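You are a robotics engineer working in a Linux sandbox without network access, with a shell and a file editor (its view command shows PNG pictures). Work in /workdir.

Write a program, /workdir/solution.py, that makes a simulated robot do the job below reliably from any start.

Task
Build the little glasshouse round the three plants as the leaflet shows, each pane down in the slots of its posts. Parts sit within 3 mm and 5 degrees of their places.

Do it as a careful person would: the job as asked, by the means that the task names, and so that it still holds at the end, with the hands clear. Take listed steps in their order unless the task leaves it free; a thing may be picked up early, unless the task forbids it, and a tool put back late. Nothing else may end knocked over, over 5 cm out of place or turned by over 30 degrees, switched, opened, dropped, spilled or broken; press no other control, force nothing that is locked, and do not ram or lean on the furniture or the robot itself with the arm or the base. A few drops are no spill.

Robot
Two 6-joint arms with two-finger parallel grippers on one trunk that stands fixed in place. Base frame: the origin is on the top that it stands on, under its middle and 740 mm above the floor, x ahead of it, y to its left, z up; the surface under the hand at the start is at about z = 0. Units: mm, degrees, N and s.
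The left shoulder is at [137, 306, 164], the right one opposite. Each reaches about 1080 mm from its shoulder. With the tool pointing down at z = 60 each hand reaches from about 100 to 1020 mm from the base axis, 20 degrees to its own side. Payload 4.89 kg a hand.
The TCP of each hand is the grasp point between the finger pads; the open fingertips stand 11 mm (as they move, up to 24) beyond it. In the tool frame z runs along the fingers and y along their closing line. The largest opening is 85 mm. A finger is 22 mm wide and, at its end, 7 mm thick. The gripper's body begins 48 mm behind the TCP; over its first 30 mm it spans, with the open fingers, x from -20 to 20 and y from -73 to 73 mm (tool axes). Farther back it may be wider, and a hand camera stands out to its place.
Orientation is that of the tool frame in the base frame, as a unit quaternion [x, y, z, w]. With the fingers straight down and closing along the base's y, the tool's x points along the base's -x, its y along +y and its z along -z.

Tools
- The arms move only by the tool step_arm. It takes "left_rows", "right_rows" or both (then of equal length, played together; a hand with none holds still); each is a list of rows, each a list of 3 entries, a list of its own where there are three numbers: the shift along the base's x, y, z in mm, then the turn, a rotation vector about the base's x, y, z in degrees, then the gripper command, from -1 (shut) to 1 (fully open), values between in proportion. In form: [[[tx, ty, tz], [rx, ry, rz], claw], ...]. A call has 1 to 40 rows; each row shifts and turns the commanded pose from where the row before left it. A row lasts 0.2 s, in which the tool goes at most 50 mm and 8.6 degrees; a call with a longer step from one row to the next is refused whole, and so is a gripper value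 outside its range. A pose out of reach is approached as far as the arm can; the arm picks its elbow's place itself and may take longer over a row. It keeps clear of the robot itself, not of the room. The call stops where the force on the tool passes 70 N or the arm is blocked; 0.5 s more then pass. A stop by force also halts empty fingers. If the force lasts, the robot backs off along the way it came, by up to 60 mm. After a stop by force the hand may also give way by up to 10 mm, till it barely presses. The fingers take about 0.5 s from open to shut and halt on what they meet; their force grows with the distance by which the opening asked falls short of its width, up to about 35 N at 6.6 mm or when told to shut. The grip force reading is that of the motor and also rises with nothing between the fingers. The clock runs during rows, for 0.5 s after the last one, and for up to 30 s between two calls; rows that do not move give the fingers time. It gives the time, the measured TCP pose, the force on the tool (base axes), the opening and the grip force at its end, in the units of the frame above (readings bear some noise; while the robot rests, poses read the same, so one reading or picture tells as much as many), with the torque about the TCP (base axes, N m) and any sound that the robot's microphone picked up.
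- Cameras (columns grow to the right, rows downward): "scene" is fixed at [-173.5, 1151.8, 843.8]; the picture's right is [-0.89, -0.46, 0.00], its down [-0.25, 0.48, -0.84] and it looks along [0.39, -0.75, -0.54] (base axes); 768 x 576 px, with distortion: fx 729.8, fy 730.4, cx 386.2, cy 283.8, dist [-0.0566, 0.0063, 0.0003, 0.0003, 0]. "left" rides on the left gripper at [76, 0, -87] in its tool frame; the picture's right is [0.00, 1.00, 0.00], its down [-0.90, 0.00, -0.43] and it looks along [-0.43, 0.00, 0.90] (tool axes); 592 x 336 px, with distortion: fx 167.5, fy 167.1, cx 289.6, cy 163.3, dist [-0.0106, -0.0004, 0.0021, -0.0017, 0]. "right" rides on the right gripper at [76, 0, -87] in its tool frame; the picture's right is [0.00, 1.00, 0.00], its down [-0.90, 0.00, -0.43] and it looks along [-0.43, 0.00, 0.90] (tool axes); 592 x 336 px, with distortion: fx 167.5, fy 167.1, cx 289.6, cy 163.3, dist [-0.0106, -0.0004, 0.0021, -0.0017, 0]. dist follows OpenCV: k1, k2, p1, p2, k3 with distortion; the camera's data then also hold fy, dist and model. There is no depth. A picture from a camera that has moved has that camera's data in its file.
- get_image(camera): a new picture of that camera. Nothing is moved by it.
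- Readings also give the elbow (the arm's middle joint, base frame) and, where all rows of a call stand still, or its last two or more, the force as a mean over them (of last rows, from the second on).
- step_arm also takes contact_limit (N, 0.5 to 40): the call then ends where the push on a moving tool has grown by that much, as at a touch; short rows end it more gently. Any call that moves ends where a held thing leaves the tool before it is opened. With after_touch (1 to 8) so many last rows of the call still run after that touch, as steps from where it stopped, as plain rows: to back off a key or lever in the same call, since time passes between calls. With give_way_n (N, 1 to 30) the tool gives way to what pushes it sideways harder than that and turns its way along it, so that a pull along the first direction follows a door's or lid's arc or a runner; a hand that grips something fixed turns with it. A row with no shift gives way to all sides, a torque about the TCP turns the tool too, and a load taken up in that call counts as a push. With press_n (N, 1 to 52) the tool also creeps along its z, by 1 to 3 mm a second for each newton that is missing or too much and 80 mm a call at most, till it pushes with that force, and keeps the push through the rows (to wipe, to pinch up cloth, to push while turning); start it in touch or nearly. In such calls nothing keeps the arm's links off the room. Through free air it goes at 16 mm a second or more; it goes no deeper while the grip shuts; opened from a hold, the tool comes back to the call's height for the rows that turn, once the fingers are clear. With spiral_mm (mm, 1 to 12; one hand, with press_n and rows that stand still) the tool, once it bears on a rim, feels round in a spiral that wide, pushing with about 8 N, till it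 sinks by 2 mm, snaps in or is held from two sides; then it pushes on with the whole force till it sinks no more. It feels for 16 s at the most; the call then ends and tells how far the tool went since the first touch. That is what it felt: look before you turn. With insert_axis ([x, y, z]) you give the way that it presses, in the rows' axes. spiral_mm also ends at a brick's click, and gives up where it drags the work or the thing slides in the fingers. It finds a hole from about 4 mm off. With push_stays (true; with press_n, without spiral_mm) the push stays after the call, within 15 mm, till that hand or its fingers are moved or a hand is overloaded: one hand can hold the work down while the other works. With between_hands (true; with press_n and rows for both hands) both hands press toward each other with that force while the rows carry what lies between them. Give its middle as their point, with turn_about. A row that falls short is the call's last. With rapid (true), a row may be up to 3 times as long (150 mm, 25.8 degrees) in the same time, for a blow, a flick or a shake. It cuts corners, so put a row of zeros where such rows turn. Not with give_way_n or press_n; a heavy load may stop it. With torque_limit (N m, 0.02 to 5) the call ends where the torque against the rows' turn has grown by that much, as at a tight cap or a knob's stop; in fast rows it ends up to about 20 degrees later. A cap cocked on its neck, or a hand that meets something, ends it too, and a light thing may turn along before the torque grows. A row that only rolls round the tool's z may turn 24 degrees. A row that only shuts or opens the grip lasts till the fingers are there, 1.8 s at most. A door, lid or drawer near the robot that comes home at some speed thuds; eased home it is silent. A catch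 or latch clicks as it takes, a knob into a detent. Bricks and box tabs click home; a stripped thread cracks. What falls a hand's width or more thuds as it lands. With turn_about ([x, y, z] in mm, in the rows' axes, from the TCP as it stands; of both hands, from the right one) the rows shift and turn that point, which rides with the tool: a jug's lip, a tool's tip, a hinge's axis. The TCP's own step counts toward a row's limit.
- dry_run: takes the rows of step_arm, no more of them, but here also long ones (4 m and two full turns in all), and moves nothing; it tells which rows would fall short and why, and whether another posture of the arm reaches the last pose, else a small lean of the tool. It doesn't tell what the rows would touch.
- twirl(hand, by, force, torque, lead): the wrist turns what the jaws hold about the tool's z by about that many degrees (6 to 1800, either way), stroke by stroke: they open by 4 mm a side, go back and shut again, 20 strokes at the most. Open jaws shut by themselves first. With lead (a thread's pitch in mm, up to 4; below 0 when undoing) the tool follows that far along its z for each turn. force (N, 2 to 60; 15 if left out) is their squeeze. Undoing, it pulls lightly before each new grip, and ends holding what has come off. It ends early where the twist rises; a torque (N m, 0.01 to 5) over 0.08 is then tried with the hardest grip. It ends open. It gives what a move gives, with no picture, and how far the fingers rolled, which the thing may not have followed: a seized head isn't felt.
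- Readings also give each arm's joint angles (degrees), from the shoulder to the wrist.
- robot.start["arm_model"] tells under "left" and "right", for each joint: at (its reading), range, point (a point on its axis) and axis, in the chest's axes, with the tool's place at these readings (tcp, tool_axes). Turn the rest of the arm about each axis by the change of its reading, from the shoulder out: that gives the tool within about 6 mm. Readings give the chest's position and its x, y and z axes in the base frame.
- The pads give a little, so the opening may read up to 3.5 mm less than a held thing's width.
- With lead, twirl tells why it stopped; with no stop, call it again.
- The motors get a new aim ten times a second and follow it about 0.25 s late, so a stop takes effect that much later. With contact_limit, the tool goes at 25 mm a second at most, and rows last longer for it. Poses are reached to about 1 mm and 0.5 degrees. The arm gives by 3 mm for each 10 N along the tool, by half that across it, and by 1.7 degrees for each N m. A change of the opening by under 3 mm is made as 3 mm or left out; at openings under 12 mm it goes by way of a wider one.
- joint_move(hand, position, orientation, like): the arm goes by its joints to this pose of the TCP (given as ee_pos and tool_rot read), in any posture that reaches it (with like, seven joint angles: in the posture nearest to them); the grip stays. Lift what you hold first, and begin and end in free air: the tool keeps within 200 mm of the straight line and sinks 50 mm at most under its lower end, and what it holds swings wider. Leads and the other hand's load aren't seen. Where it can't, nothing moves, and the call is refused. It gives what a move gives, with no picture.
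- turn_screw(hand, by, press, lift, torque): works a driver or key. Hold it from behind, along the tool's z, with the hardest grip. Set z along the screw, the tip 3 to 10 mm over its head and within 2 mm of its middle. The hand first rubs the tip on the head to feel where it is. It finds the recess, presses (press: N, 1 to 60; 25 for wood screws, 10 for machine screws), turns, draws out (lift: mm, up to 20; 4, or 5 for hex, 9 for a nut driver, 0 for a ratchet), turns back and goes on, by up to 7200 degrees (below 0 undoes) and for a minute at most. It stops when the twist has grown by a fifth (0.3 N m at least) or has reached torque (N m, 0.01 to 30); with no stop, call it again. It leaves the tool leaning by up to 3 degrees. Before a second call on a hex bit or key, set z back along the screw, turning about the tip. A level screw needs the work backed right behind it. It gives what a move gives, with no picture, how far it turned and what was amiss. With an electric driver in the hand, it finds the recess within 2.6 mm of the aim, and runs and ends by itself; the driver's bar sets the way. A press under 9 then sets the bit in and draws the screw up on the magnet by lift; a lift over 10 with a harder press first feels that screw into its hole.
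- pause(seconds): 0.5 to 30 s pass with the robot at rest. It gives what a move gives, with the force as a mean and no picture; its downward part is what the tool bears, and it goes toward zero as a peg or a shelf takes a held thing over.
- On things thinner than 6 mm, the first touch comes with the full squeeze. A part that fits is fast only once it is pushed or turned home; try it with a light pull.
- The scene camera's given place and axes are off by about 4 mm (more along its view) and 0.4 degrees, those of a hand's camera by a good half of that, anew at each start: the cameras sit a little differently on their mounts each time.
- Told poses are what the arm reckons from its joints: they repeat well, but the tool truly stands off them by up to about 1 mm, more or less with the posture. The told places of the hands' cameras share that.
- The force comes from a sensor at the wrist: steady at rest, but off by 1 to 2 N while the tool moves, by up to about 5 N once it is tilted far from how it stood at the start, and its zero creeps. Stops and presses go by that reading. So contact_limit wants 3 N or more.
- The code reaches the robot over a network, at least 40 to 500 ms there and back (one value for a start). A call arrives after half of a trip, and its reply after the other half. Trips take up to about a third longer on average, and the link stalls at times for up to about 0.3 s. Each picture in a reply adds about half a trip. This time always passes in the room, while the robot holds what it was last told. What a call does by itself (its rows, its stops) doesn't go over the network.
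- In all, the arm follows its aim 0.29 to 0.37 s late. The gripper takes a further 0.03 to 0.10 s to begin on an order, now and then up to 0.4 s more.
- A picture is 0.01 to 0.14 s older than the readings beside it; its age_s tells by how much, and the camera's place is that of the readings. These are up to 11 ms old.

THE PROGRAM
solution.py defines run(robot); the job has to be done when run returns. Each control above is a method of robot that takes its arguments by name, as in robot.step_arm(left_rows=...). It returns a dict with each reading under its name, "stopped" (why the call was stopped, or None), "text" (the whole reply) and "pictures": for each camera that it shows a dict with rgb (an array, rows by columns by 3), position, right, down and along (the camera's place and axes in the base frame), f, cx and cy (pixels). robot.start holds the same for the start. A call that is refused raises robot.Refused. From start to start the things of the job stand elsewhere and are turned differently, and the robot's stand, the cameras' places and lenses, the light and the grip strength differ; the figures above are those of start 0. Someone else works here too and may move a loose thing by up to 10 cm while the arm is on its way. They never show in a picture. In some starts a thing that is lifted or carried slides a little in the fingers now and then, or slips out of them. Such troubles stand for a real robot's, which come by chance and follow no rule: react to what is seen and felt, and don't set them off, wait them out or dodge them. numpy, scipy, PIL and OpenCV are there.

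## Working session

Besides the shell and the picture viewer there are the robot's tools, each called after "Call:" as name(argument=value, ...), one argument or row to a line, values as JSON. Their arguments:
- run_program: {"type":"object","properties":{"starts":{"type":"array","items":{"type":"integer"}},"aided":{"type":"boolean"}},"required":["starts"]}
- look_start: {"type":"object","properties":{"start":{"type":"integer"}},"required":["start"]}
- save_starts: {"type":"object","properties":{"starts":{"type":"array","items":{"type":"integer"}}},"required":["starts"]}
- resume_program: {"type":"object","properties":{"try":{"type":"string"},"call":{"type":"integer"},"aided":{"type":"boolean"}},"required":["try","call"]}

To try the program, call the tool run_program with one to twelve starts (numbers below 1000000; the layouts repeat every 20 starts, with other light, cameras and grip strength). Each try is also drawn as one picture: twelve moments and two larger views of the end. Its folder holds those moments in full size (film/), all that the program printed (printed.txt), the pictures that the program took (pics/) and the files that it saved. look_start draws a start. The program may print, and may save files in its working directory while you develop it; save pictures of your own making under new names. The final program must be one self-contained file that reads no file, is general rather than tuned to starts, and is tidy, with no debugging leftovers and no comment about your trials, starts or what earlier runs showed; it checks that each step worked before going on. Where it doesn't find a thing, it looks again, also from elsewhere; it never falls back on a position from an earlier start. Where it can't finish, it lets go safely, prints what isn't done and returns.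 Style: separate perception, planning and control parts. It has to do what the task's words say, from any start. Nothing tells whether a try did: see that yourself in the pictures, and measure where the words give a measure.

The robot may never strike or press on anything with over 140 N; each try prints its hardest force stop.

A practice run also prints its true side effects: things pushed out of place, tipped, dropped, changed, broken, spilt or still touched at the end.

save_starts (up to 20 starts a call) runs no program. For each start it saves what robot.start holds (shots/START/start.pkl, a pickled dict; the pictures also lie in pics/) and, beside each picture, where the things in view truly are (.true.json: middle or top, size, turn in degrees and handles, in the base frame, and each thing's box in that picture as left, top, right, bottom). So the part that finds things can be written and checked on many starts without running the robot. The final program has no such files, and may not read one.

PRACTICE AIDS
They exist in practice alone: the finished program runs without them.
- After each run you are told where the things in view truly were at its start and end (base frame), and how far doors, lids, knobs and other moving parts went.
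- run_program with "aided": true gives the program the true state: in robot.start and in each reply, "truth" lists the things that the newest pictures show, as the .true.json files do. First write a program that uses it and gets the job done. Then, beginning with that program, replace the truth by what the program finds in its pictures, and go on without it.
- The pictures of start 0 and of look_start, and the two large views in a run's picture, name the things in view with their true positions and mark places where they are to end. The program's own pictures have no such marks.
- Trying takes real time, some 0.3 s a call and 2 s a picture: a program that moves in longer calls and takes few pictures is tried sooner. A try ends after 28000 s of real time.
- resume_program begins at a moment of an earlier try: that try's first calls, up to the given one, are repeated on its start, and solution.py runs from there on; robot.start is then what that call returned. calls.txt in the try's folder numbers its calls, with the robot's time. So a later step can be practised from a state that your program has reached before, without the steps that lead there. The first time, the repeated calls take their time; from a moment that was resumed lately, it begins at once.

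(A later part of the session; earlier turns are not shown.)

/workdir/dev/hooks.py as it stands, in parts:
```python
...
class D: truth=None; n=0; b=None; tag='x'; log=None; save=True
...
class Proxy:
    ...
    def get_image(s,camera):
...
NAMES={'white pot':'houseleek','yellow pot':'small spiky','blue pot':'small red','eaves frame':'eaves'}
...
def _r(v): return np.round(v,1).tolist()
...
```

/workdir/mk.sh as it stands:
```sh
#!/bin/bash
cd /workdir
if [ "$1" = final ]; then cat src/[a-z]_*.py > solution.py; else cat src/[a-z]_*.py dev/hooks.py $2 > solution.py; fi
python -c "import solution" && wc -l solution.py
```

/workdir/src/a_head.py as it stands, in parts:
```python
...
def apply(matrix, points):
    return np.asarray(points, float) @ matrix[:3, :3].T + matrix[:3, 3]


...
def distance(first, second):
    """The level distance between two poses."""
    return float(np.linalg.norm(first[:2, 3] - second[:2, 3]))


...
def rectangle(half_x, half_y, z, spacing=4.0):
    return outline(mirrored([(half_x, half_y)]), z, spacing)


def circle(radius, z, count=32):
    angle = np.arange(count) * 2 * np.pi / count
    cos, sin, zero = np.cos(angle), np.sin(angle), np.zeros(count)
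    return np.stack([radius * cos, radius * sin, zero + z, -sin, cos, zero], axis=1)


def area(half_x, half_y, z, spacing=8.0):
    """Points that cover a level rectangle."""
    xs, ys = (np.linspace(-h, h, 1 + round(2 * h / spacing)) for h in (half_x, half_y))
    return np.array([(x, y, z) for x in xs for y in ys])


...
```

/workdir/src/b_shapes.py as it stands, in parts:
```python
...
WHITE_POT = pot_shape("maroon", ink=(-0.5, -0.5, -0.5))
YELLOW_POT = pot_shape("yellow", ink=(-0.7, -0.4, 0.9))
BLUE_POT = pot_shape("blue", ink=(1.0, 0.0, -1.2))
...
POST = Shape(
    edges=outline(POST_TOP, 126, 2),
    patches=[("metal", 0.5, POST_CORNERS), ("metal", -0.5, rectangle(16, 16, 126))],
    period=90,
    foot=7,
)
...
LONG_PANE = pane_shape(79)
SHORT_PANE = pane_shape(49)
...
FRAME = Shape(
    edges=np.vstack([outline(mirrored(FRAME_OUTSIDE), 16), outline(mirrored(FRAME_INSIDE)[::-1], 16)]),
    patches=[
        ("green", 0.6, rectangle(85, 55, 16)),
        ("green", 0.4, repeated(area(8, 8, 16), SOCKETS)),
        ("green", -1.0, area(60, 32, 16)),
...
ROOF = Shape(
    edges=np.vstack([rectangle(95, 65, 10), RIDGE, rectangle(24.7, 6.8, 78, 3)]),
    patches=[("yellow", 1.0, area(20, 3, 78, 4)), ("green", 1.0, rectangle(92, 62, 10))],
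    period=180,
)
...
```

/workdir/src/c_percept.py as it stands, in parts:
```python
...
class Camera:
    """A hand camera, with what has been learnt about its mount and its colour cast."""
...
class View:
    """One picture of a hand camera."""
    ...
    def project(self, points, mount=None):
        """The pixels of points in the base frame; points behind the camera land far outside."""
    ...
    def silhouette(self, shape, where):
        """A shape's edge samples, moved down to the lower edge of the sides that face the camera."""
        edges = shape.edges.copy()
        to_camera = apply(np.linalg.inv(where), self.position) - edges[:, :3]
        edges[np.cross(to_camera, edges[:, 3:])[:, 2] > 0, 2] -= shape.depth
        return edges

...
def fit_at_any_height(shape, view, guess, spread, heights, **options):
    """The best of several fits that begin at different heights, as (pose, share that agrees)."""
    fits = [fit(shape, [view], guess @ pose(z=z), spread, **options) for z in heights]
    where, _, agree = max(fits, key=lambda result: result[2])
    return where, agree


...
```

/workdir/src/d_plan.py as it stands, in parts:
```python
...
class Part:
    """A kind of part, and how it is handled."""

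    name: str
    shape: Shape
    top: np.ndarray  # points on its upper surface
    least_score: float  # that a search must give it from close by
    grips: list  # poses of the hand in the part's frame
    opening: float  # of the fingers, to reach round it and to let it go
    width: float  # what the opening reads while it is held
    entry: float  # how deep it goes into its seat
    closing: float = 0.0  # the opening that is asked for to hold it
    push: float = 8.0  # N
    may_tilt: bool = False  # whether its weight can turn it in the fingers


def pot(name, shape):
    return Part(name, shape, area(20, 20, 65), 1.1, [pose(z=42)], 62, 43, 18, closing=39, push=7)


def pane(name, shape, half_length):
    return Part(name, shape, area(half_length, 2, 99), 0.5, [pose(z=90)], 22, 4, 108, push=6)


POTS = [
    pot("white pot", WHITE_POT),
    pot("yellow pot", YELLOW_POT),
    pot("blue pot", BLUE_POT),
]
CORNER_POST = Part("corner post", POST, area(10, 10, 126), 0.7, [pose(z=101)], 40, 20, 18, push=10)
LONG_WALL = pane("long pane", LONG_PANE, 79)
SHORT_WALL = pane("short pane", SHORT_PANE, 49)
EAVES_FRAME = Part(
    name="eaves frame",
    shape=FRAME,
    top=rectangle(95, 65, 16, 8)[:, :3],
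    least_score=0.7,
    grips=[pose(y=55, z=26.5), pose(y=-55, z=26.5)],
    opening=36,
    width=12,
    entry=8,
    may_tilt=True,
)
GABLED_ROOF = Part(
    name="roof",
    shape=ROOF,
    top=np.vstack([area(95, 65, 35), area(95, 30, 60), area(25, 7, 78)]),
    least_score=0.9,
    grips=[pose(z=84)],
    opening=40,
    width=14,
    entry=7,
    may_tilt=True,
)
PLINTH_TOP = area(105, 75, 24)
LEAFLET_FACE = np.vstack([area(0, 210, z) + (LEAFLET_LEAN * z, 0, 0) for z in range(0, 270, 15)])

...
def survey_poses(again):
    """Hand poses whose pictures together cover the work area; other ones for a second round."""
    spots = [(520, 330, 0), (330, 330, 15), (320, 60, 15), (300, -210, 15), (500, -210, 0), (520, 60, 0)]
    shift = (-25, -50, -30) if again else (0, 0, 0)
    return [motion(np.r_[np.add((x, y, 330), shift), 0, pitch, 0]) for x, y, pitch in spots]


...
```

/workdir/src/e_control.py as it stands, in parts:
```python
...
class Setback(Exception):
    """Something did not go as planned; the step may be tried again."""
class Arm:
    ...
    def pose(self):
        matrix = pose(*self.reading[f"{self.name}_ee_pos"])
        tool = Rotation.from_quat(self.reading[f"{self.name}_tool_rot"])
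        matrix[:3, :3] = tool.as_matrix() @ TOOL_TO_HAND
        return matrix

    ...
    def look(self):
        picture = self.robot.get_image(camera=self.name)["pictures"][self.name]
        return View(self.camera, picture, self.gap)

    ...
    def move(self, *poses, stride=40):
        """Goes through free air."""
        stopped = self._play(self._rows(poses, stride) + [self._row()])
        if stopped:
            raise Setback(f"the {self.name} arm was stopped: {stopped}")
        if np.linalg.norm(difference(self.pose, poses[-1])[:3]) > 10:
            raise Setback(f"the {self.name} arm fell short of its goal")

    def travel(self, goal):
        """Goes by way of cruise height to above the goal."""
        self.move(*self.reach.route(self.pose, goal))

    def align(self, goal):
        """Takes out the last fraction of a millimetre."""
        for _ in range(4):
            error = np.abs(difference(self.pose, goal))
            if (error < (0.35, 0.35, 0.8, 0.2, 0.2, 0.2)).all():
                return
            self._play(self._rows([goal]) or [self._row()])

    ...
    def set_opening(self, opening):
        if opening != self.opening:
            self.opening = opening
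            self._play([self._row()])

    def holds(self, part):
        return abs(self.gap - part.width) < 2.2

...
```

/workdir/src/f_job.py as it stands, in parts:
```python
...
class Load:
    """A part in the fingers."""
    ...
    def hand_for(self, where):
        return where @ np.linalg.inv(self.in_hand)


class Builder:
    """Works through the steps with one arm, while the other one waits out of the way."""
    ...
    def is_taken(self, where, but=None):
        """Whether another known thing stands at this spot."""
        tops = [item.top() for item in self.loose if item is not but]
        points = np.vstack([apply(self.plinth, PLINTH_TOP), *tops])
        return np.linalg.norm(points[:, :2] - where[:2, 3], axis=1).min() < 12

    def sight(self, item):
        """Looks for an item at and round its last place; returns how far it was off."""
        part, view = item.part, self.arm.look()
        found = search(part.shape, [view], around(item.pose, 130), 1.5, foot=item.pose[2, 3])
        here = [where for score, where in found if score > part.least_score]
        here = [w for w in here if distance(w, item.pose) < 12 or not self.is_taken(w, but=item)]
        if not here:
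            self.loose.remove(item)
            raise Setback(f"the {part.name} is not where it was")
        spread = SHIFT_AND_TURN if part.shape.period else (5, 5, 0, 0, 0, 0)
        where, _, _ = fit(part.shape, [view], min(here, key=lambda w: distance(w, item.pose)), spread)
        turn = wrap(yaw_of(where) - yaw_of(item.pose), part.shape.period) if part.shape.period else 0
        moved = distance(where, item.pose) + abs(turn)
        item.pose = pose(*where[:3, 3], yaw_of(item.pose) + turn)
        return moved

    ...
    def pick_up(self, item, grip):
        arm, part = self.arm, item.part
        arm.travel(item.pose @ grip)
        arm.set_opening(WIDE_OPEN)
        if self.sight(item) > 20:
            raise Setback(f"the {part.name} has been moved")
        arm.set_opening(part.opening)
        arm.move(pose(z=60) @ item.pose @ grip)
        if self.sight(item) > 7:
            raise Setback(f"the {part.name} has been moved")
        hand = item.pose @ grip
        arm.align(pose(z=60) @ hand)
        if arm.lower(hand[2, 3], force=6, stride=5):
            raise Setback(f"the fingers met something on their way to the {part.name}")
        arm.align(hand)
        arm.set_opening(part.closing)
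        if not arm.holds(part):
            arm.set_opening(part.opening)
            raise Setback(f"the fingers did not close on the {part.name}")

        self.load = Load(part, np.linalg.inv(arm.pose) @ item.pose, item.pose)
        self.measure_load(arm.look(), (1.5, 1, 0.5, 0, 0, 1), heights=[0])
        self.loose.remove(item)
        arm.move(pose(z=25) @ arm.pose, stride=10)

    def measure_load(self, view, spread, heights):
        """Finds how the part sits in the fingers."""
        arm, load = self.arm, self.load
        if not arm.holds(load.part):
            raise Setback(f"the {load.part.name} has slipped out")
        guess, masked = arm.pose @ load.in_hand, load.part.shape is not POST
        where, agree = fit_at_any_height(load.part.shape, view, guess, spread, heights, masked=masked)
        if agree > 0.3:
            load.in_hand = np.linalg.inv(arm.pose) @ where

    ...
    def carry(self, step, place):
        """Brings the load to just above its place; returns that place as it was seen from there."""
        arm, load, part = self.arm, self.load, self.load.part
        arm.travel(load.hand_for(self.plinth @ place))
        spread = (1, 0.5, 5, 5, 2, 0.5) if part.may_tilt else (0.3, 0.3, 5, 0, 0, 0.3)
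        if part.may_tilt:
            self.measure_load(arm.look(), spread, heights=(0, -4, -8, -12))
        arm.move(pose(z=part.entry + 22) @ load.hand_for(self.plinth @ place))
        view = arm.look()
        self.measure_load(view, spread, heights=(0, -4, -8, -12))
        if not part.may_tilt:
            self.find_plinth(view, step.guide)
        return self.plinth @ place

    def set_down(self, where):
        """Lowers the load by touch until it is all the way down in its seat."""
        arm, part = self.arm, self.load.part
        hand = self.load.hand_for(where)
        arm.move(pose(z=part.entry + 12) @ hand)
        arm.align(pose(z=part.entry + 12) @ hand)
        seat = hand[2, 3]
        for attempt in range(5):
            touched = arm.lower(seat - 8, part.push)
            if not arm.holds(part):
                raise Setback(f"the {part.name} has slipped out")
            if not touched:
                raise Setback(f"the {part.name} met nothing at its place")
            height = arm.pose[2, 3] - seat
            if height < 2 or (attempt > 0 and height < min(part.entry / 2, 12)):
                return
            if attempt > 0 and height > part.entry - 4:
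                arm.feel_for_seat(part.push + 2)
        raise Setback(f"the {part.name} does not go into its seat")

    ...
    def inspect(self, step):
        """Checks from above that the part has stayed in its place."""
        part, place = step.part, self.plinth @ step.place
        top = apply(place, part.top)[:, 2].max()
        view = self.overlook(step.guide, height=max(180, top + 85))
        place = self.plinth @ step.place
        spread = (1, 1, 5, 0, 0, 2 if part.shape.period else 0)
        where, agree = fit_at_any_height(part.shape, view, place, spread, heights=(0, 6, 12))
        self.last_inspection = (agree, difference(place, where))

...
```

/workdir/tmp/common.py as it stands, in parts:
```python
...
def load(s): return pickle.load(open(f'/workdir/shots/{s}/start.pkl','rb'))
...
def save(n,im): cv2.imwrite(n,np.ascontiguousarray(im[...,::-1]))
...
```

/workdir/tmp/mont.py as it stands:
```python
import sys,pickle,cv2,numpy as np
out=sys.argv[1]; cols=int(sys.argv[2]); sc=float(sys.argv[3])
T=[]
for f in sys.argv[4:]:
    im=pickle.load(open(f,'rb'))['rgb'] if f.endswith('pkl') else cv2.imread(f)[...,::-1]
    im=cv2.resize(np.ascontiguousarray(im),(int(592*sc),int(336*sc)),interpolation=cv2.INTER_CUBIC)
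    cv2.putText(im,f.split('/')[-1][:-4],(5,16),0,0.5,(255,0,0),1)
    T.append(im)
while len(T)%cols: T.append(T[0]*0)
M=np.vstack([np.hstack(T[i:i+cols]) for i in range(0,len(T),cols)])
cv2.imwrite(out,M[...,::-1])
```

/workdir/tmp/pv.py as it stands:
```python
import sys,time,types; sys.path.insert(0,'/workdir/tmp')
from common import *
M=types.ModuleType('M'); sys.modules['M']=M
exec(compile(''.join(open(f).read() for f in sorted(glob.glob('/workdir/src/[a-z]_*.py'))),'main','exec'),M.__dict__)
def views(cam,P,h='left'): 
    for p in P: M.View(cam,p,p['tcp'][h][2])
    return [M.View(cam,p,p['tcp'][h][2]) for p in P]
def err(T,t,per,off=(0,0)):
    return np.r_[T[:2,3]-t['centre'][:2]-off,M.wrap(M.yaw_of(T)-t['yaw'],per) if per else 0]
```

```bash
cd /workdir && cut -c1-210 runs/010_start20/log.txt | grep -v "call l.*'contact_limit': 6} .*gap 2[0-9]" | head -150
```

```text
  cal left [-0.2, -0.9, -1.8, 0.1, 0.0, -0.1] plinth [211.8, 101.6] -67 err [-1.2, 0.6, 0.1]
  survey [('white ', [422.0, 76.0]), ('yellow', [516.0, 134.0]), ('blue p', [492.0, 218.0]), ('corner', [498.0, 352.0]), ('corner', [498.0, 302.0]), ('corner', [498.0, 454.0]), ('corner', [498.0, 402.0]), ('lon
STEP 0 white pot left t 53.8
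  sight moved 0.3 err [-0.2, 0.8, 0.0]
  sight moved 0.5 err [0.1, 1.2, 0.0]
    call l t 75.3 {'contact_limit': 6} [422.5, 76.7, 41.6] F [0.4, 0.0, 0.9] M [0.0, 0.09, 0.02] gap 62.4  
  fit grip agree 0.47 [-0.0, 0.9, -0.0, -0.0, 0.0, -0.0]
  fit held agree 0.28 [0.0, -0.2, 0.6, 0.0, 0.0, 0.0]
  plinth held True [0.2, 0.2, 0.0] err [-1.0, 0.5, 0.1]
  AIM white pot err [-1.0, -2.0, 0.2] 0 tilt 0 in_hand [0.2, 0.8, -42.1, 0.1, -0.0, 0.2]
    call l t 101.2 {'contact_limit': 7} [191.3, 149.4, 47.9] F [0.5, -0.6, 1.0] M [0.05, -0.07, 0.03] gap 42.9 stopped in row 18 (left hand): the force on the tool changed by as much as was asked; the  [('stopp
  plinth done True [-0.1, -0.1, -0.0] err [-1.0, 0.5, 0.1]
  fit done agree 1.00 [-1.0, -0.7, -1.7, 0.0, 0.0, -0.0]
  DONE white pot true [-0.8, -1.5, 0.0] 0 tilt 0
STEP 1 yellow pot left t 109.3
  sight moved 1.7 err [-0.8, -2.5, 0.0]
  sight moved 1.9 err [0.0, -0.8, 0.0]
    call l t 124.6 {'contact_limit': 6} [516.2, 134.1, 41.7] F [0.3, 0.5, 1.2] M [-0.05, 0.05, 0.03] gap 61.9  
  fit grip agree 0.53 [-0.2, -0.6, 0.0, 0.0, 0.0, 0.0]
  fit held agree 0.53 [0.0, 0.2, 0.3, 0.0, 0.0, 0.0]
  plinth held True [0.1, 0.1, 0.0] err [-0.9, 0.5, 0.1]
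  AIM yellow pot err [-0.6, -0.2, -0.8] 0 tilt 0 in_hand [-0.4, -0.6, -41.5, 0.0, 0.2, 0.2]
    call l t 145.8 {'contact_limit': 7} [213.0, 101.9, 47.6] F [-0.2, -0.2, 1.5] M [0.01, -0.04, 0.03] gap 43.2 stopped in row 18 (left hand): the force on the tool changed by as much as was asked; the  [('stop
  plinth done True [0.3, -0.2, -0.0] err [-1.1, 0.1, 0.1]
  fit done agree 0.97 [0.9, 0.6, -11.8, 0.0, 0.0, 0.0]
  DONE yellow pot true [-0.9, 0.4, 0.0] 0 tilt 0
STEP 2 blue pot left t 153.5
  SETBACK the blue pot is not where it was
STEP 2 blue pot left t 161.4
  survey [('blue p', [492.0, 218.0]), ('corner', [498.0, 352.0]), ('corner', [498.0, 402.0]), ('corner', [498.0, 302.0]), ('corner', [498.0, 454.0]), ('long p', [384.0, 372.0]), ('long p', [422.0, 370.0]), ('sh
  SETBACK the blue pot is not where it was
STEP 2 blue pot left t 192.0
  survey [('blue p', [492.0, 218.0]), ('corner', [498.0, 352.0]), ('corner', [498.0, 302.0]), ('corner', [498.0, 454.0]), ('corner', [498.0, 402.0]), ('long p', [424.0, 370.0]), ('long p', [384.0, 372.0]), ('sh
  SETBACK the blue pot is not where it was
STEP 2 blue pot left t 222.8
  survey [('blue p', [494.0, 218.0]), ('corner', [498.0, 352.0]), ('corner', [498.0, 402.0]), ('corner', [498.0, 302.0]), ('corner', [498.0, 454.0]), ('long p', [384.0, 372.0]), ('long p', [422.0, 370.0]), ('sh
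  SETBACK the blue pot is not where it was
STEP 2 blue pot left t 252.2
  survey [('blue p', [494.0, 218.0]), ('corner', [498.0, 352.0]), ('corner', [498.0, 302.0]), ('corner', [498.0, 454.0]), ('corner', [498.0, 402.0]), ('long p', [424.0, 370.0]), ('long p', [384.0, 372.0]), ('sh
  sight moved 3.5 err [-0.8, 1.1, 0.0]
  sight moved 0.6 err [-1.3, 0.8, 0.0]
    call l t 295.4 {'contact_limit': 6} [490.0, 219.6, 41.8] F [-0.2, 0.2, 1.4] M [-0.01, -0.02, 0.04] gap 61.9  
  fit grip agree 0.47 [0.1, 0.5, 0.0, 0.0, 0.0, -0.0]
  fit held agree 0.15 [0.0, -0.1, -0.9, -0.0, -0.0, 0.0]
  plinth held True [0.1, 0.0, -0.0] err [-1.0, 0.1, 0.0]
  AIM blue pot err [-1.2, -1.6, 0.3] 0 tilt 0 in_hand [-0.2, 0.5, -41.6, -0.4, 0.1, 0.2]
    call l t 323.7 {'contact_limit': 7} [232.8, 52.0, 47.8] F [0.9, 0.2, 2.3] M [-0.07, 0.0, 0.03] gap 43.2 stopped in row 17 (left hand): the force on the tool changed by as much as was asked; the  [('stopped 
  plinth done True [-0.2, -0.0, 0.1] err [-1.1, 0.3, 0.1]
  fit done agree 0.56 [-0.6, -0.6, 4.8, 0.0, 0.0, 0.0]
  DONE blue pot true [-0.4, -1.3, 0.0] 0 tilt 0
STEP 3 corner post left t 331.4
  sight moved 0.2 err [-1.1, 1.0, 0.1]
  sight moved 0.8 err [-1.1, 0.9, 0.8]
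    call l t 351.7 {'contact_limit': 6} [498.1, 351.8, 108.6] F [-0.4, 0.6, 1.8] M [-0.07, -0.02, 0.03] gap 40.3  
  fit grip agree 0.79 [0.3, 0.8, 0.1, -0.0, 0.0, -0.2]
  fit held agree 0.65 [0.0, 0.1, -0.5, -0.0, 0.0, -0.1]
  plinth held True [-0.3, 0.1, 0.0] err [-1.1, 0.6, 0.1]
  AIM corner post err [-1.7, -0.6, 0.4] -0.1 tilt 0 in_hand [0.8, 1.1, -102.2, -0.1, -0.2, -0.3]
    call l t 372.3 {'contact_limit': 10} [128.8, 156.2, 123.7] F [0.2, 1.4, 1.9] M [-0.01, 0.05, 0.0] gap 20.0 stopped in row 11 (left hand): the force on the tool changed by as much as was asked; the  [('stopp
    call l t 373.9 {'contact_limit': 10} [128.9, 156.3, 123.5] F [0.5, 1.9, 1.2] M [0.0, 0.01, 0.0] gap 20.0 stopped in row 4 (left hand): the force on the tool changed by as much as was asked; the c [('stopped
    call l t 378.8 {'press_n': 12, 'spiral_mm': 4} [129.3, 157.4, 107.8] F [0.3, -0.1, 1.8] M [0.04, 0.04, 0.01] gap 20.0 stopped in row 2 (left hand): it sank and bears again, or is held from two sides; the co
    call l t 380.4 {'contact_limit': 10} [129.3, 157.4, 107.8] F [0.3, 0.0, 1.7] M [0.06, 0.06, 0.03] gap 20.0 stopped in row 4 (left hand): the force on the tool changed by as much as was asked; the c [('stopp
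  plinth done True [0.3, -0.0, -0.1] err [-1.0, 0.3, 0.1]
  fit done agree 0.96 [0.1, -0.1, 0.7, 0.0, 0.0, 0.2]
  DONE corner post true [0.6, -0.4, 0.0] -0.0 tilt 0
STEP 4 corner post left t 388.3
  sight moved 3.1 err [-1.0, 1.6, 2.0]
  sight moved 3.8 err [-1.3, 0.6, -0.8]
    call l t 405.3 {'contact_limit': 6} [496.8, 300.8, 108.4] F [0.3, 0.7, 1.3] M [-0.09, 0.06, 0.04] gap 40.0  
  fit grip agree 0.62 [0.7, 0.6, 0.2, -0.0, -0.0, 0.1]
  fit held agree 0.69 [0.0, 0.2, 0.5, 0.0, 0.0, -0.0]
  plinth held True [-0.6, -0.1, 0.1] err [-1.3, 0.8, 0.1]
  AIM corner post err [-0.1, 0.4, -1.1] 0.1 tilt 0 in_hand [0.8, 0.6, -100.6, 0.0, -0.3, 0.3]
    call l t 431.1 {'contact_limit': 10} [194.6, 0.7, 107.3] F [0.4, 0.2, 2.3] M [-0.02, 0.06, 0.02] gap 20.0 stopped in row 18 (left hand): the force on the tool changed by as much as was asked; the  [('stoppe
  plinth done True [0.5, 0.2, -0.1] err [-0.9, 0.4, 0.0]
  fit done agree 0.58 [-0.1, -0.0, 1.8, 0.0, 0.0, 0.6]
  DONE corner post true [0.0, -0.6, 0.0] 0.0 tilt 0
STEP 5 corner post left t 439.0
  sight moved 2.9 err [-1.3, 0.5, 0.1]
  sight moved 0.4 err [-1.3, 0.8, 0.2]
    call l t 457.0 {'contact_limit': 6} [496.5, 451.4, 108.4] F [-0.4, 0.5, 1.2] M [-0.06, -0.04, 0.02] gap 40.0  
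  fit grip agree 0.79 [0.1, 0.8, 0.1, 0.0, -0.0, -0.9]
  fit held agree 0.58 [-0.0, 0.2, -0.5, 0.0, -0.0, 0.0]
  plinth held True [-0.5, -0.2, 0.1] err [-1.3, 0.8, 0.1]
  AIM corner post err [-1.5, 0.4, 0.7] 1.3 tilt 0 in_hand [-0.1, 0.8, -102.1, -0.3, 0.2, -0.7]
    call l t 478.9 {'contact_limit': 10} [296.9, 44.2, 107.4] F [0.5, 0.8, 1.7] M [-0.01, -0.1, 0.03] gap 20.0 stopped in row 20 (left hand): the force on the tool changed by as much as was asked; the  [('stopp
  plinth done True [0.3, 0.0, 0.0] err [-1.1, 0.5, 0.1]
  fit done agree 0.44 [-0.0, -0.2, 0.5, 0.0, 0.0, 0.8]
  DONE corner post true [0.3, 0.1, 0.0] 1.0 tilt 0
STEP 6 corner post left t 486.8
  sight moved 4.3 err [-1.7, 1.3, 0.6]
  sight moved 2.7 err [-1.2, 0.9, -1.4]
    call l t 503.9 {'contact_limit': 6} [495.4, 402.7, 108.4] F [0.7, 0.3, 1.7] M [-0.04, 0.11, 0.02] gap 40.0  
  fit grip agree 0.56 [0.9, 0.4, 0.1, 0.0, 0.0, 0.1]
  fit held agree 0.52 [0.0, 0.5, 0.2, 0.0, -0.0, -0.0]
  plinth held True [-0.0, 0.2, 0.0] err [-0.9, 0.6, 0.1]
  AIM corner post err [-1.0, 0.1, -1.1] 0.2 tilt 0 in_hand [0.9, 0.9, -100.7, 0.0, 0.0, -0.2]
    call l t 529.7 {'contact_limit': 10} [228.6, 200.6, 107.3] F [0.1, 0.9, 2.9] M [-0.06, 0.01, 0.02] gap 20.0 stopped in row 18 (left hand): the force on the tool changed by as much as was asked; the  [('stop
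  plinth done True [0.1, -0.1, -0.0] err [-0.9, 0.5, 0.1]
  fit done agree 0.94 [-0.1, -0.6, 0.9, 0.0, 0.0, 0.3]
  DONE corner post true [-0.4, -0.3, 0.0] 0.0 tilt 0
STEP 7 long pane left t 537.2
  sight moved 0.8 err [0.4, 0.7, -0.3]
  sight moved 0.3 err [0.4, 0.7, -0.0]
  fit grip agree 0.72 [-0.3, 1.0, -0.0, 0.0, -0.0, -0.9]
  fit held agree 0.69 [0.0, -0.9, -4.8, -0.0, 0.0, 0.8]
  plinth held True [-0.2, -0.3, 0.1] err [-1.2, 0.5, 0.2]
  AIM long pane err [-0.4, -0.3, 4.6] 0.4 tilt 1 in_hand [-0.4, -1.6, -93.9, -0.6, -0.1, -0.1]
    call l t 589.1 {'contact_limit': 6} [162.0, 80.0, 159.3] F [0.2, 0.0, 1.3] M [-0.02, 0.1, 0.03] gap 3.9  
    call l t 595.0 {'contact_limit': 6} [162.1, 79.4, 113.3] F [-0.2, 0.3, 1.2] M [-0.03, 0.0, 0.03] gap 3.9 stopped in row 25 (left hand): the force on the tool changed by as much as was asked; the  [('stopped
  plinth done True [0.2, 0.1, -0.1] err [-1.1, 0.4, 0.1]
  fit done agree 0.76 [0.3, 0.3, -1.8, 0.0, 0.0, -0.3]
  DONE long pane true [-0.2, 0.8, 0.0] 0.0 tilt 0
STEP 8 long pane left t 602.5
  sight moved 0.8 err [0.7, 0.8, -0.2]
  sight moved 0.2 err [0.7, 0.8, 0.0]
  fit grip agree 0.69 [-0.1, 0.5, -0.1, -0.0, 0.0, -1.1]
  fit held agree 0.71 [0.0, -0.8, -6.8, -0.0, 0.0, 0.7]
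  plinth held True [-0.3, -0.2, -0.1] err [-1.4, 0.5, 0.0]
  AIM long pane err [-1.5, -1.0, 7.1] 0.2 tilt 0 in_hand [-0.4, -0.7, -96.2, -0.1, 0.1, -0.1]
    call l t 653.3 {'contact_limit': 6} [262.7, 123.0, 159.9] F [0.2, 0.0, 1.1] M [-0.01, 0.03, 0.04] gap 3.9  
    call l t 659.0 {'contact_limit': 6} [262.6, 123.2, 113.7] F [0.5, -1.6, 4.5] M [-0.09, 0.05, 0.07] gap 3.9  
  SETBACK the long pane met nothing at its place
  AIM long pane err [-0.4, 2.1, 6.8] 0.1 tilt 0 in_hand [-0.4, -0.7, -96.2, -0.1, 0.1, -0.1]
    call l t 681.1 {'contact_limit': 6} [385.2, 372.3, 141.9] F [-0.7, 0.7, 1.3] M [-0.09, -0.08, 0.06] gap 3.9  
    call l t 686.9 {'contact_limit': 6} [384.7, 372.2, 95.4] F [-1.4, 0.3, 4.9] M [0.1, 0.01, -0.05] gap 3.9  
    call l t 688.1 {'contact_limit': 5} [384.7, 372.2, 95.4] F [-1.3, 1.3, 3.2] M [-0.24, -0.02, 0.07] gap 3.9 stopped in row 2 (left hand): the force on the tool changed by as much as was asked; the c [('stopp
STEP 8 long pane left t 691.3
  sight moved 10.4 err [-5.4, 1.5, 0.2]
  sight moved 0.7 err [-5.1, 1.3, -0.1]
  SETBACK the fingers met something on their way to the long pane
STEP 8 long pane left t 708.3
  sight moved 0.5 err [-5.3, 1.3, 0.2]
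  sight moved 0.8 err [-5.0, 1.4, -0.2]
  SETBACK the fingers met something on their way to the long pane
STEP 8 long pane left t 721.9
  sight moved 0.6 err [-5.2, 1.4, 0.1]
  sight moved 0.4 err [-5.1, 1.4, -0.1]
  SETBACK the fingers met something on their way to the long pane
STEP 8 long pane left t 739.1
  sight moved 0.8 err [-5.4, 1.5, 0.3]
  sight moved 1.1 err [-4.8, 1.3, -0.2]
  SETBACK the fingers met something on their way to the long pane
STEP 8 long pane left t 756.4
  sight moved 0.8 err [-5.3, 1.3, 0.1]
  sight moved 0.7 err [-4.9, 1.6, -0.1]
  SETBACK the fingers met something on their way to the long pane
STEP 8 long pane left t 773.5
  sight moved 0.6 err [-5.2, 1.6, 0.2]
  sight moved 0.6 err [-5.1, 1.5, -0.2]
```

```bash
cd /workdir && cut -c1-210 runs/010_start21/log.txt | head -70
```

```text
  cal left [-1.7, -0.6, -1.2, 0.2, -0.2, -0.0] plinth [296.8, -23.2] -93 err [0.8, 0.8, -0.3]
  survey [('white ', [128.0, -116.0]), ('yellow', [464.0, -58.0]), ('blue p', [584.0, 98.0]), ('corner', [476.0, 188.0]), ('corner', [476.0, 86.0]), ('corner', [476.0, 138.0]), ('corner', [476.0, 238.0]), ('lon
STEP 0 white pot left t 56.1
  sight moved 1.5 err [0.1, 1.0, 0.0]
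  sight moved 0.3 err [0.4, 1.1, 0.0]
    call l t 81.7 {'contact_limit': 6} [129.7, -114.5, 41.7] F [-0.1, -0.2, 0.2] M [0.03, 0.0, 0.01] gap 62.5  
  fit grip agree 0.53 [-0.0, 0.9, 0.0, -0.0, 0.0, -0.0]
  fit held agree 0.42 [0.0, -0.2, 0.6, -0.0, 0.0, -0.0]
  plinth held True [-1.3, 0.0, -0.0] err [0.9, 2.0, -0.3]
  AIM white pot err [2.0, -2.3, -3.1] 0 tilt 0 in_hand [-0.2, 1.0, -41.4, 0.1, 0.4, 0.0]
    call l t 106.0 {'contact_limit': 7} [300.4, 29.1, 56.0] F [-2.4, -2.2, -0.1] M [-0.03, -0.01, 0.0] gap 42.8 stopped in row 13 (left hand): the force on the tool changed by as much as was asked; the  [('stop
    call l t 108.1 {'contact_limit': 7} [300.2, 28.4, 50.4] F [-2.2, -5.1, 0.4] M [-0.04, 0.08, -0.02] gap 42.8 stopped in row 7 (left hand): the force on the tool changed by as much as was asked; the c [('stop
  plinth done True [1.3, 0.1, 0.0] err [0.9, 0.7, -0.3]
  fit done agree 1.00 [-1.0, 0.6, -0.8, 0.0, 0.0, -0.0]
  DONE white pot true [-0.1, 1.3, 0.0] 0 tilt 0
STEP 1 yellow pot left t 116.6
  sight moved 1.6 err [1.5, -0.5, 0.0]
  sight moved 1.2 err [1.1, 0.7, 0.0]
    call l t 136.1 {'contact_limit': 6} [464.5, -58.5, 41.8] F [-0.2, -0.3, 0.7] M [0.03, -0.02, 0.0] gap 61.5  
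  fit grip agree 0.47 [0.2, 1.3, 0.0, 0.0, -0.0, 0.0]
    call l t 148.3 {} [370.6, -38.3, 265.5] F [0.3, -0.7, 0.7] M [0.11, 0.04, -0.01] gap 38.0 stopped in row 12 (left hand): the held thing left the tool; the commanded pose is now the [('heard', 'thud'), ('sto
  SETBACK the left arm was stopped: stopped in row 12 (left hand): the held thing left the tool; the commanded pose is now the measured one
STEP 1 yellow pot left t 151.5
  sight moved 54.8 err [3.7, 5.4, 0.0]
  SETBACK the yellow pot has been moved
STEP 1 yellow pot left t 156.1
  sight moved 3.2 err [6.7, 4.2, 0.0]
  sight moved 9.1 err [-0.0, 10.4, 0.0]
  SETBACK the yellow pot has been moved
STEP 1 yellow pot left t 163.3
  sight moved 9.5 err [6.3, 3.3, 0.0]
  sight moved 6.6 err [3.1, 9.1, 0.0]
    call l t 181.3 {'contact_limit': 6} [507.3, -87.8, 51.1] F [-0.6, -1.2, 3.6] M [0.01, 0.05, -0.03] gap 61.2 stopped in row 12 (left hand): the force on the tool changed by as much as was asked; the  [('stop
  SETBACK the fingers met something on their way to the yellow pot
STEP 1 yellow pot left t 181.3
    call l t 183.2 {} [507.3, -87.4, 140.1] F [0.2, -0.7, 0.6] M [0.11, 0.03, 0.0] gap 61.5 stopped in row 3 (left hand): the held thing left the tool; the commanded pose is now the  [('stopped in row 3 (left h
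  SETBACK the left arm was stopped: stopped in row 3 (left hand): the held thing left the tool; the commanded pose is now the measured one
STEP 1 yellow pot left t 183.2
  sight moved 21.5 err [1.4, 4.9, 0.0]
  SETBACK the yellow pot has been moved
STEP 1 yellow pot left t 187.2
  sight moved 2.2 err [-0.6, 4.1, 0.0]
  sight moved 6.0 err [1.2, 9.8, 0.0]
    call l t 203.0 {'contact_limit': 6} [517.4, -64.7, 54.0] F [-0.2, -0.5, -0.8] M [0.09, -0.03, -0.02] gap 62.5 stopped in row 13 (left hand): the force on the tool changed by as much as was asked; the  [('st
  SETBACK the fingers met something on their way to the yellow pot
STEP 1 yellow pot left t 203.0
  sight moved 7.6 err [-1.6, 4.4, 0.0]
  sight moved 2.5 err [-0.1, 6.3, 0.0]
    call l t 221.2 {'contact_limit': 6} [518.5, -55.2, 46.6] F [-0.6, -0.3, 4.8] M [0.04, 0.03, -0.02] gap 62.8 stopped in row 13 (left hand): the force on the tool changed by as much as was asked; the  [('stop
  SETBACK the fingers met something on their way to the yellow pot
END t 221.2 cpu 9 pictures 28
```

```bash
cd /workdir && ls runs/010_start21/*.pkl | tail -14 | tr '\n' ' '; ls runs/010_start20/*02*.pkl | head -3; python tmp/mont.py tmp/m.png 3 1.0 runs/010_start21/x01[5-9]* $(ls runs/010_start20/*02sight.pkl | head -1); cat runs/010_start21/calls.txt | sed -n '55,75p' | cut -c1-200
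```

```text
runs/010_start21/x014_left_00done.pkl runs/010_start21/x015_left_01sight.pkl runs/010_start21/x016_left_01sight.pkl runs/010_start21/x017_left_01grip.pkl runs/010_start21/x018_left_01sight.pkl runs/010_start21/x019_left_01sight.pkl runs/010_start21/x020_left_01sight.pkl runs/010_start21/x021_left_01sight.pkl runs/010_start21/x022_left_01sight.pkl runs/010_start21/x023_left_01sight.pkl runs/010_start21/x024_left_01sight.pkl runs/010_start21/x025_left_01sight.pkl runs/010_start21/x026_left_01sight.pkl runs/010_start21/x027_left_01sight.pkl runs/010_start20/x002_left_00survey.pkl
runs/010_start20/x020_left_02sight.pkl
runs/010_start20/x021_left_02survey.pkl
55 111.8 s step_arm
56 112.2 s dry_run
57 115.2 s step_arm
58 116.6 s step_arm
59 117.0 s get_image
60 118.0 s dry_run
61 122.6 s step_arm
62 123.0 s get_image
63 124.7 s step_arm
64 126.9 s step_arm
65 127.2 s get_image
66 128.7 s step_arm
67 129.9 s step_arm
68 131.2 s step_arm
69 132.4 s step_arm
70 136.1 s step_arm
71 137.3 s step_arm
72 138.5 s step_arm
73 139.8 s step_arm
74 141.0 s step_arm
75 142.5 s step_arm
```

View /workdir/tmp/m.png

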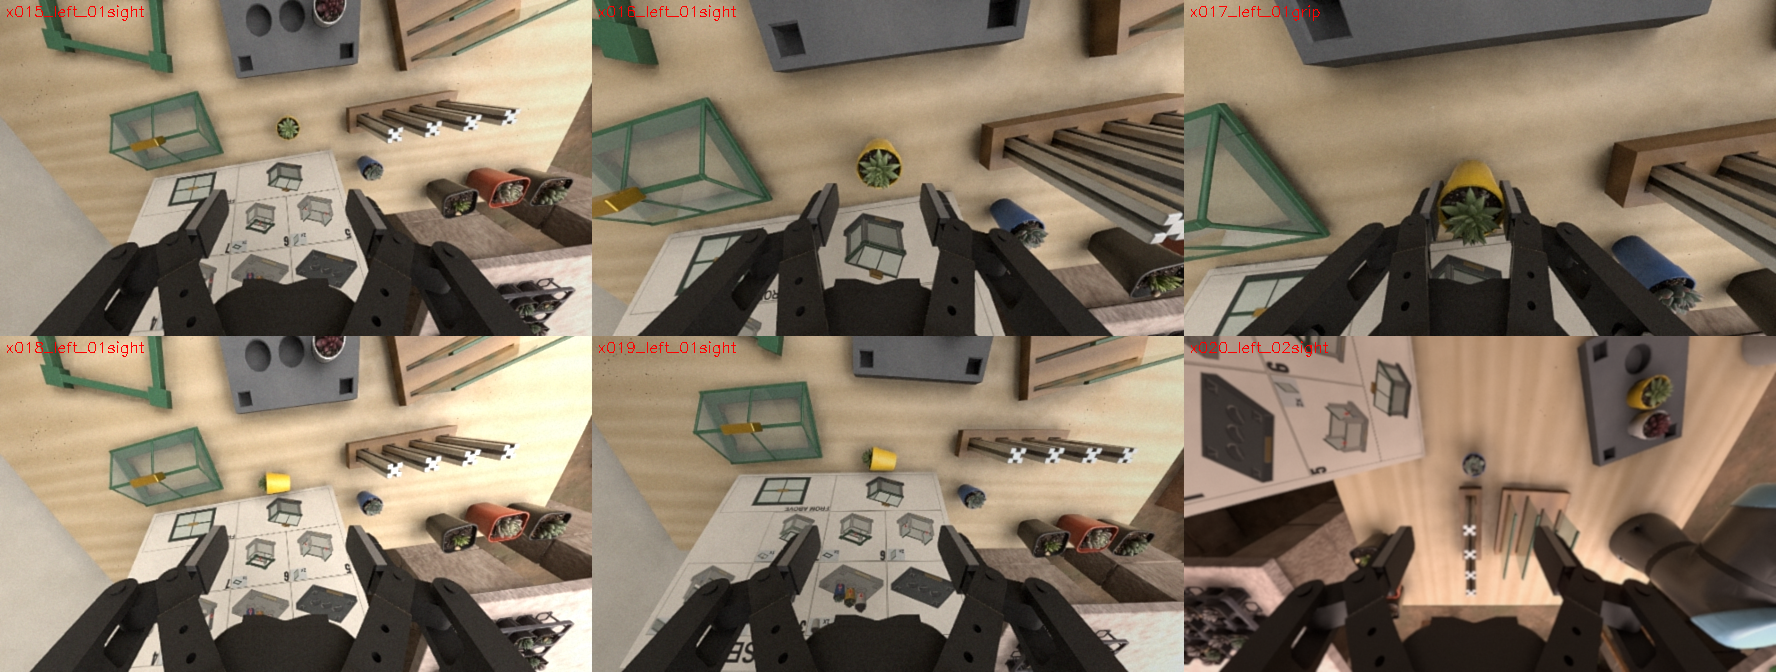

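```bash
cd /workdir && grep -A4 "STEP 8" runs/010_start20/log.txt | grep call | head -4 | cut -c1-150; cat > tmp/ov.py <<'E'
# overlay of in-hand model on saved pictures: ov.py out shape files...
from pv import *
def view(f):
    p=pickle.load(open(f,'rb')); h='left' if '_left_' in f else 'right'
    cam=M.Camera(); cam.mount=p['mount']; cam.table_colours=list(p['table']); v=M.View(cam,p,p['tcp'][h][2])
    H=np.eye(4); H[:3,:3]=p['tcp'][h][1]@np.diag([-1,1,-1]); H[:3,3]=p['tcp'][h][0]
    return v,H,p
def draw(v,items,box,k=4):
    x0,y0,x1,y1=box; im=cv2.resize(np.ascontiguousarray(v.picture['rgb'][y0:y1,x0:x1]),None,fx=k,fy=k,interpolation=cv2.INTER_CUBIC)
    for sh,w,c in items:
        for u in v.project(M.apply(w,v.silhouette(sh,w)[:,:3])): cv2.circle(im,(int(round((u[0]-x0+.5)*k-.5)),int(round((u[1]-y0+.5)*k-.5))),1,c,-1)
    return im
if __name__=='__main__':
    sh=getattr(M,sys.argv[1]); T=[]
    for f in sys.argv[2:]:
        v,H,p=view(f); T.append(draw(v,[(sh,H@p['in_hand'],(255,0,0))] if p['in_hand'] is not None else [],(240,40,340,260)))
    save('/workdir/tmp/m.png',np.hstack(T))
E
cd tmp; python ov.py LONG_PANE ../runs/010_start20/*0[78]grip.pkl ../runs/010_start20/*0[78]held.pkl; ls ../runs/010_start20/*08sight.pkl | head -5
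```

```text
    call l t 624.5 {'contact_limit': 6} [385.1, 371.1, 96.5] F [0.0, 0.7, 2.1] M [-0.08, 0.03, 0.02] gap 22.1  
    call l t 708.3 {'contact_limit': 6} [375.2, 372.1, 122.5] F [-0.3, 0.4, 3.2] M [-0.01, -0.03, 0.02] gap 21.6 stopped in row 10 (left hand): the fo
    call l t 721.9 {'contact_limit': 6} [375.7, 372.8, 122.3] F [0.0, 0.8, 2.3] M [-0.09, 0.02, 0.03] gap 21.6 stopped in row 9 (left hand): the force
    call l t 739.1 {'contact_limit': 6} [375.2, 371.9, 122.7] F [-0.5, 0.9, 2.9] M [-0.1, -0.04, 0.03] gap 22.1 stopped in row 10 (left hand): the for
../runs/010_start20/x078_left_08sight.pkl
../runs/010_start20/x079_left_08sight.pkl
../runs/010_start20/x082_left_08sight.pkl
../runs/010_start20/x083_left_08sight.pkl
../runs/010_start20/x084_left_08sight.pkl
```

View /workdir/tmp/m.png

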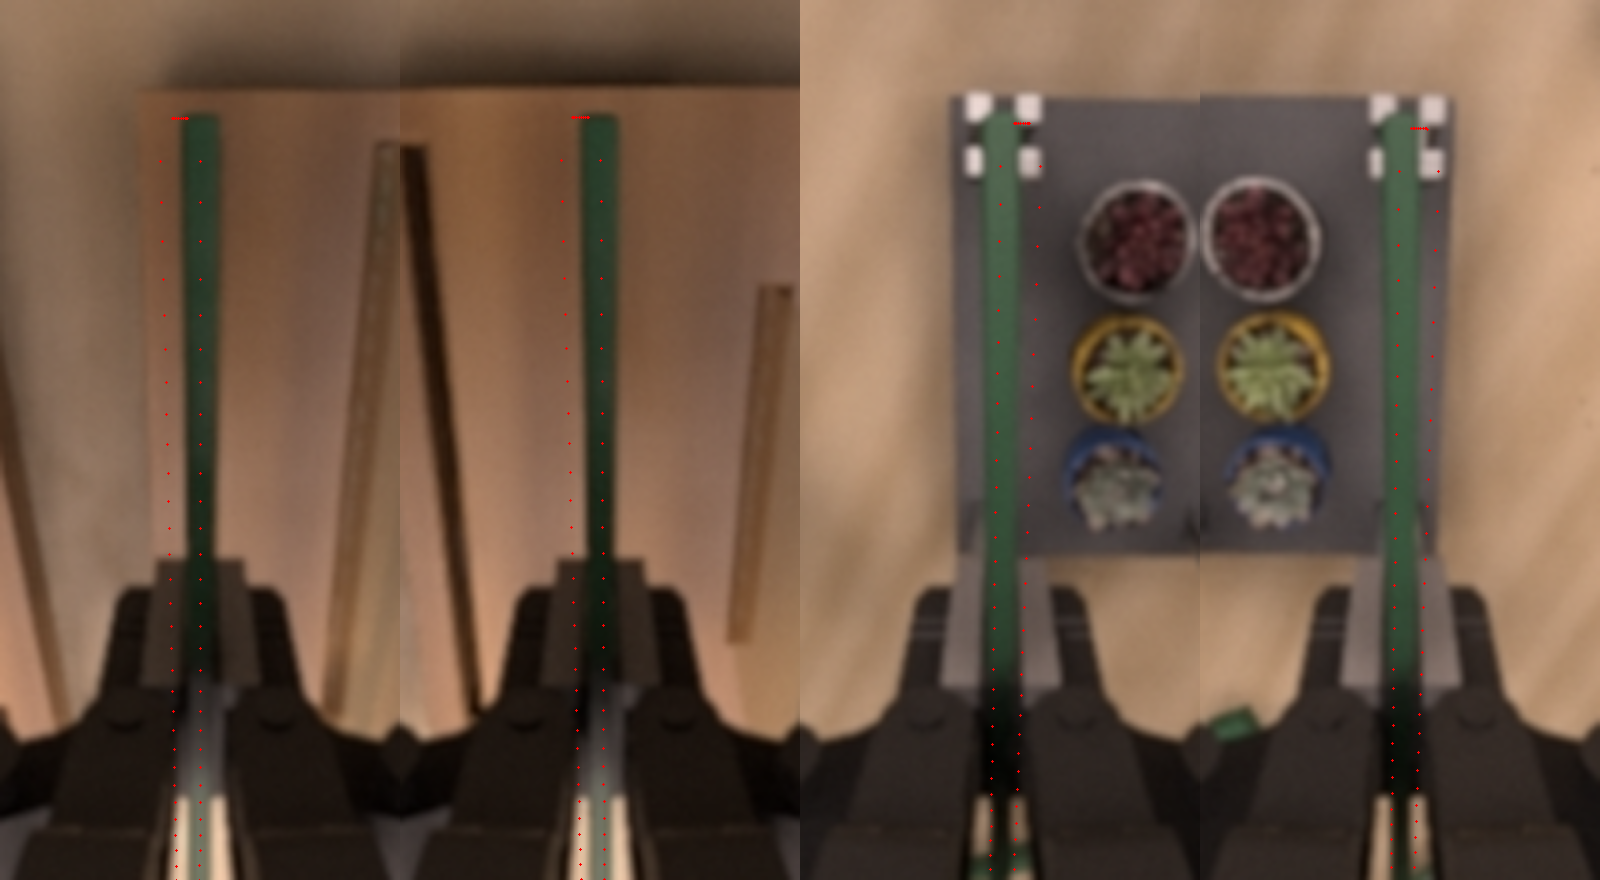

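```bash
cd /workdir && python - <<'E'
def sub(p,a,b):
    s=open(p).read(); assert a in s,(p,a); open(p,'w').write(s.replace(a,b))
p='src/e_control.py'
sub(p,'''        picture = self.robot.get_image(camera=self.name)["pictures"][self.name]
        return View(self.camera, picture, self.gap)''','''        self.reading = self.robot.get_image(camera=self.name)
        return View(self.camera, self.reading["pictures"][self.name], self.gap)''')
p='src/d_plan.py'
sub(p,'''    closing: float = 0.0  # the opening that is asked for to hold it
    push: float = 8.0  # N
    may_tilt: bool = False  # whether its weight can turn it in the fingers
''','''    play: tuple  # how far it may shift and turn in the fingers, as far as the camera can tell
    closing: float = 0.0  # the opening that is asked for to hold it
    push: float = 8.0  # N
''')
s=open(p).read()
i=s.index('def pot(name, shape):'); j=s.index('PLINTH_TOP =')
s=s[:i]+'''def pot(name, shape):
    handling = dict(opening=62, width=43, entry=18, play=(0, 0.5, 0, 0, 0, 0), closing=39, push=7)
    return Part(name, shape, area(20, 20, 65), 1.1, [pose(z=42)], **handling)


def pane(name, shape, half_length):
    handling = dict(opening=14, width=4, entry=108, play=(0, 1, 0, 0, 0, 1), push=6)
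    return Part(name, shape, area(half_length, 2, 99), 0.5, [pose(z=90)], **handling)


POTS = [pot("white pot", WHITE_POT), pot("yellow pot", YELLOW_POT), pot("blue pot", BLUE_POT)]
CORNER_POST = Part(
    name="corner post",
    shape=POST,
    top=area(10, 10, 126),
    least_score=0.7,
    grips=[pose(z=101)],
    opening=40,
    width=20,
    entry=18,
    play=(0, 0.7, 5, 0, 0, 0.5),
    push=10,
)
LONG_WALL = pane("long pane", LONG_PANE, 79)
SHORT_WALL = pane("short pane", SHORT_PANE, 49)
EAVES_FRAME = Part(
    name="eaves frame",
    shape=FRAME,
    top=rectangle(95, 65, 16, 8)[:, :3],
    least_score=0.7,
    grips=[pose(y=55, z=26.5), pose(y=-55, z=26.5)],
    opening=36,
    width=12,
    entry=8,
    play=(1, 1, 5, 5, 2, 1),
)
GABLED_ROOF = Part(
    name="roof",
    shape=ROOF,
    top=np.vstack([area(95, 65, 35), area(95, 30, 60), area(25, 7, 78)]),
    least_score=0.9,
    grips=[pose(z=84)],
    opening=40,
    width=14,
    entry=7,
    play=(1, 1, 5, 2, 2, 1),
)
'''+s[j:]
open(p,'w').write(s)
p='src/f_job.py'
sub(p,'''        here = [where for score, where in found if score > part.least_score]
        here = [w for w in here if distance(w, item.pose) < 12 or not self.is_taken(w, but=item)]
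''','''        here = [w for score, w in found if score > 0.6 * part.least_score and distance(w, item.pose) < 12]
        here += [w for score, w in found if score > part.least_score and not self.is_taken(w, but=item)]
''')
sub(p,'''        self.load = Load(part, np.linalg.inv(arm.pose) @ item.pose, item.pose)
        self.measure_load(arm.look(), (1.5, 1, 0.5, 0, 0, 1), heights=[0])
''','''        self.load = Load(part, np.linalg.inv(grip), item.pose)
        self.measure_load(arm.look(), (1.5, 1, 0, 0, 0, 1))
''')
sub(p,"def measure_load(self, view, spread, heights):","def measure_load(self, view, spread):")
sub(p,'''        where, agree = fit_at_any_height(load.part.shape''','''        heights = (0, -4, -8, -12) if spread[2] else (0,)
        where, agree = fit_at_any_height(load.part.shape''')
sub(p,'''        spread = (1, 0.5, 5, 5, 2, 0.5) if part.may_tilt else (0.3, 0.3, 5, 0, 0, 0.3)
        if part.may_tilt:
            self.measure_load(arm.look(), spread, heights=(0, -4, -8, -12))
''','''        may_tilt = any(part.play[3:5])
        if may_tilt:
            self.measure_load(arm.look(), part.play)
''')
sub(p,'''        self.measure_load(view, spread, heights=(0, -4, -8, -12))
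        if not part.may_tilt:''','''        self.measure_load(view, part.play)
        if not may_tilt and part.shape.period:''')
sub(p,'''        arm.move(pose(z=part.entry + 12) @ hand)
        arm.align(pose(z=part.entry + 12) @ hand)
''','''        arm.move(pose(z=part.entry + 22) @ hand)
        arm.align(pose(z=part.entry + 22) @ hand)
''')
sub(p,'''        spread = (1, 1, 5, 0, 0, 2 if part.shape.period else 0)
        where, agree = fit_at_any_height(part.shape, view, place, spread, heights=(0, 6, 12))
''','''        spread, heights = ((1, 1, 5, 0, 0, 2), (0, 6, 12)) if part.shape.period else ((2, 2, 0, 0, 0, 0), (0,))
        where, agree = fit_at_any_height(part.shape, view, place, spread, heights)
''')
E
cat > dev/stats.py <<'E'

class Stop(Exception): pass
_fh=Builder.free_the_hand
def _free(b):
    lost=b.load is not None and not b.arm.holds(b.load.part); load=b.load; at=b.arm.pose
    _fh(b)
    if lost:
        D.tag='lost'; b.arm.set_opening(85); b.arm.travel(load.hand_for(load.source)); b.arm.look()
        L=[t for t in D.truth if NAMES.get(load.part.name,load.part.name) in t['name'] and 'holder' not in t['name']]
        odd=[t for t in L if t['tilt']>8]
        print('LOST',load.part.name,'hand',_r(at[:3,3]),'from',_r(load.source[:2,3]),[(t['centre'],t['tilt']) for t in odd or L])
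        if odd or not L:
            for h in survey_poses(False): b.arm.move(h); b.arm.look()
            raise Setback('dev stop')
Builder.free_the_hand=_free
E
./mk.sh dev dev/stats.py
```

```text
1237 solution.py
```

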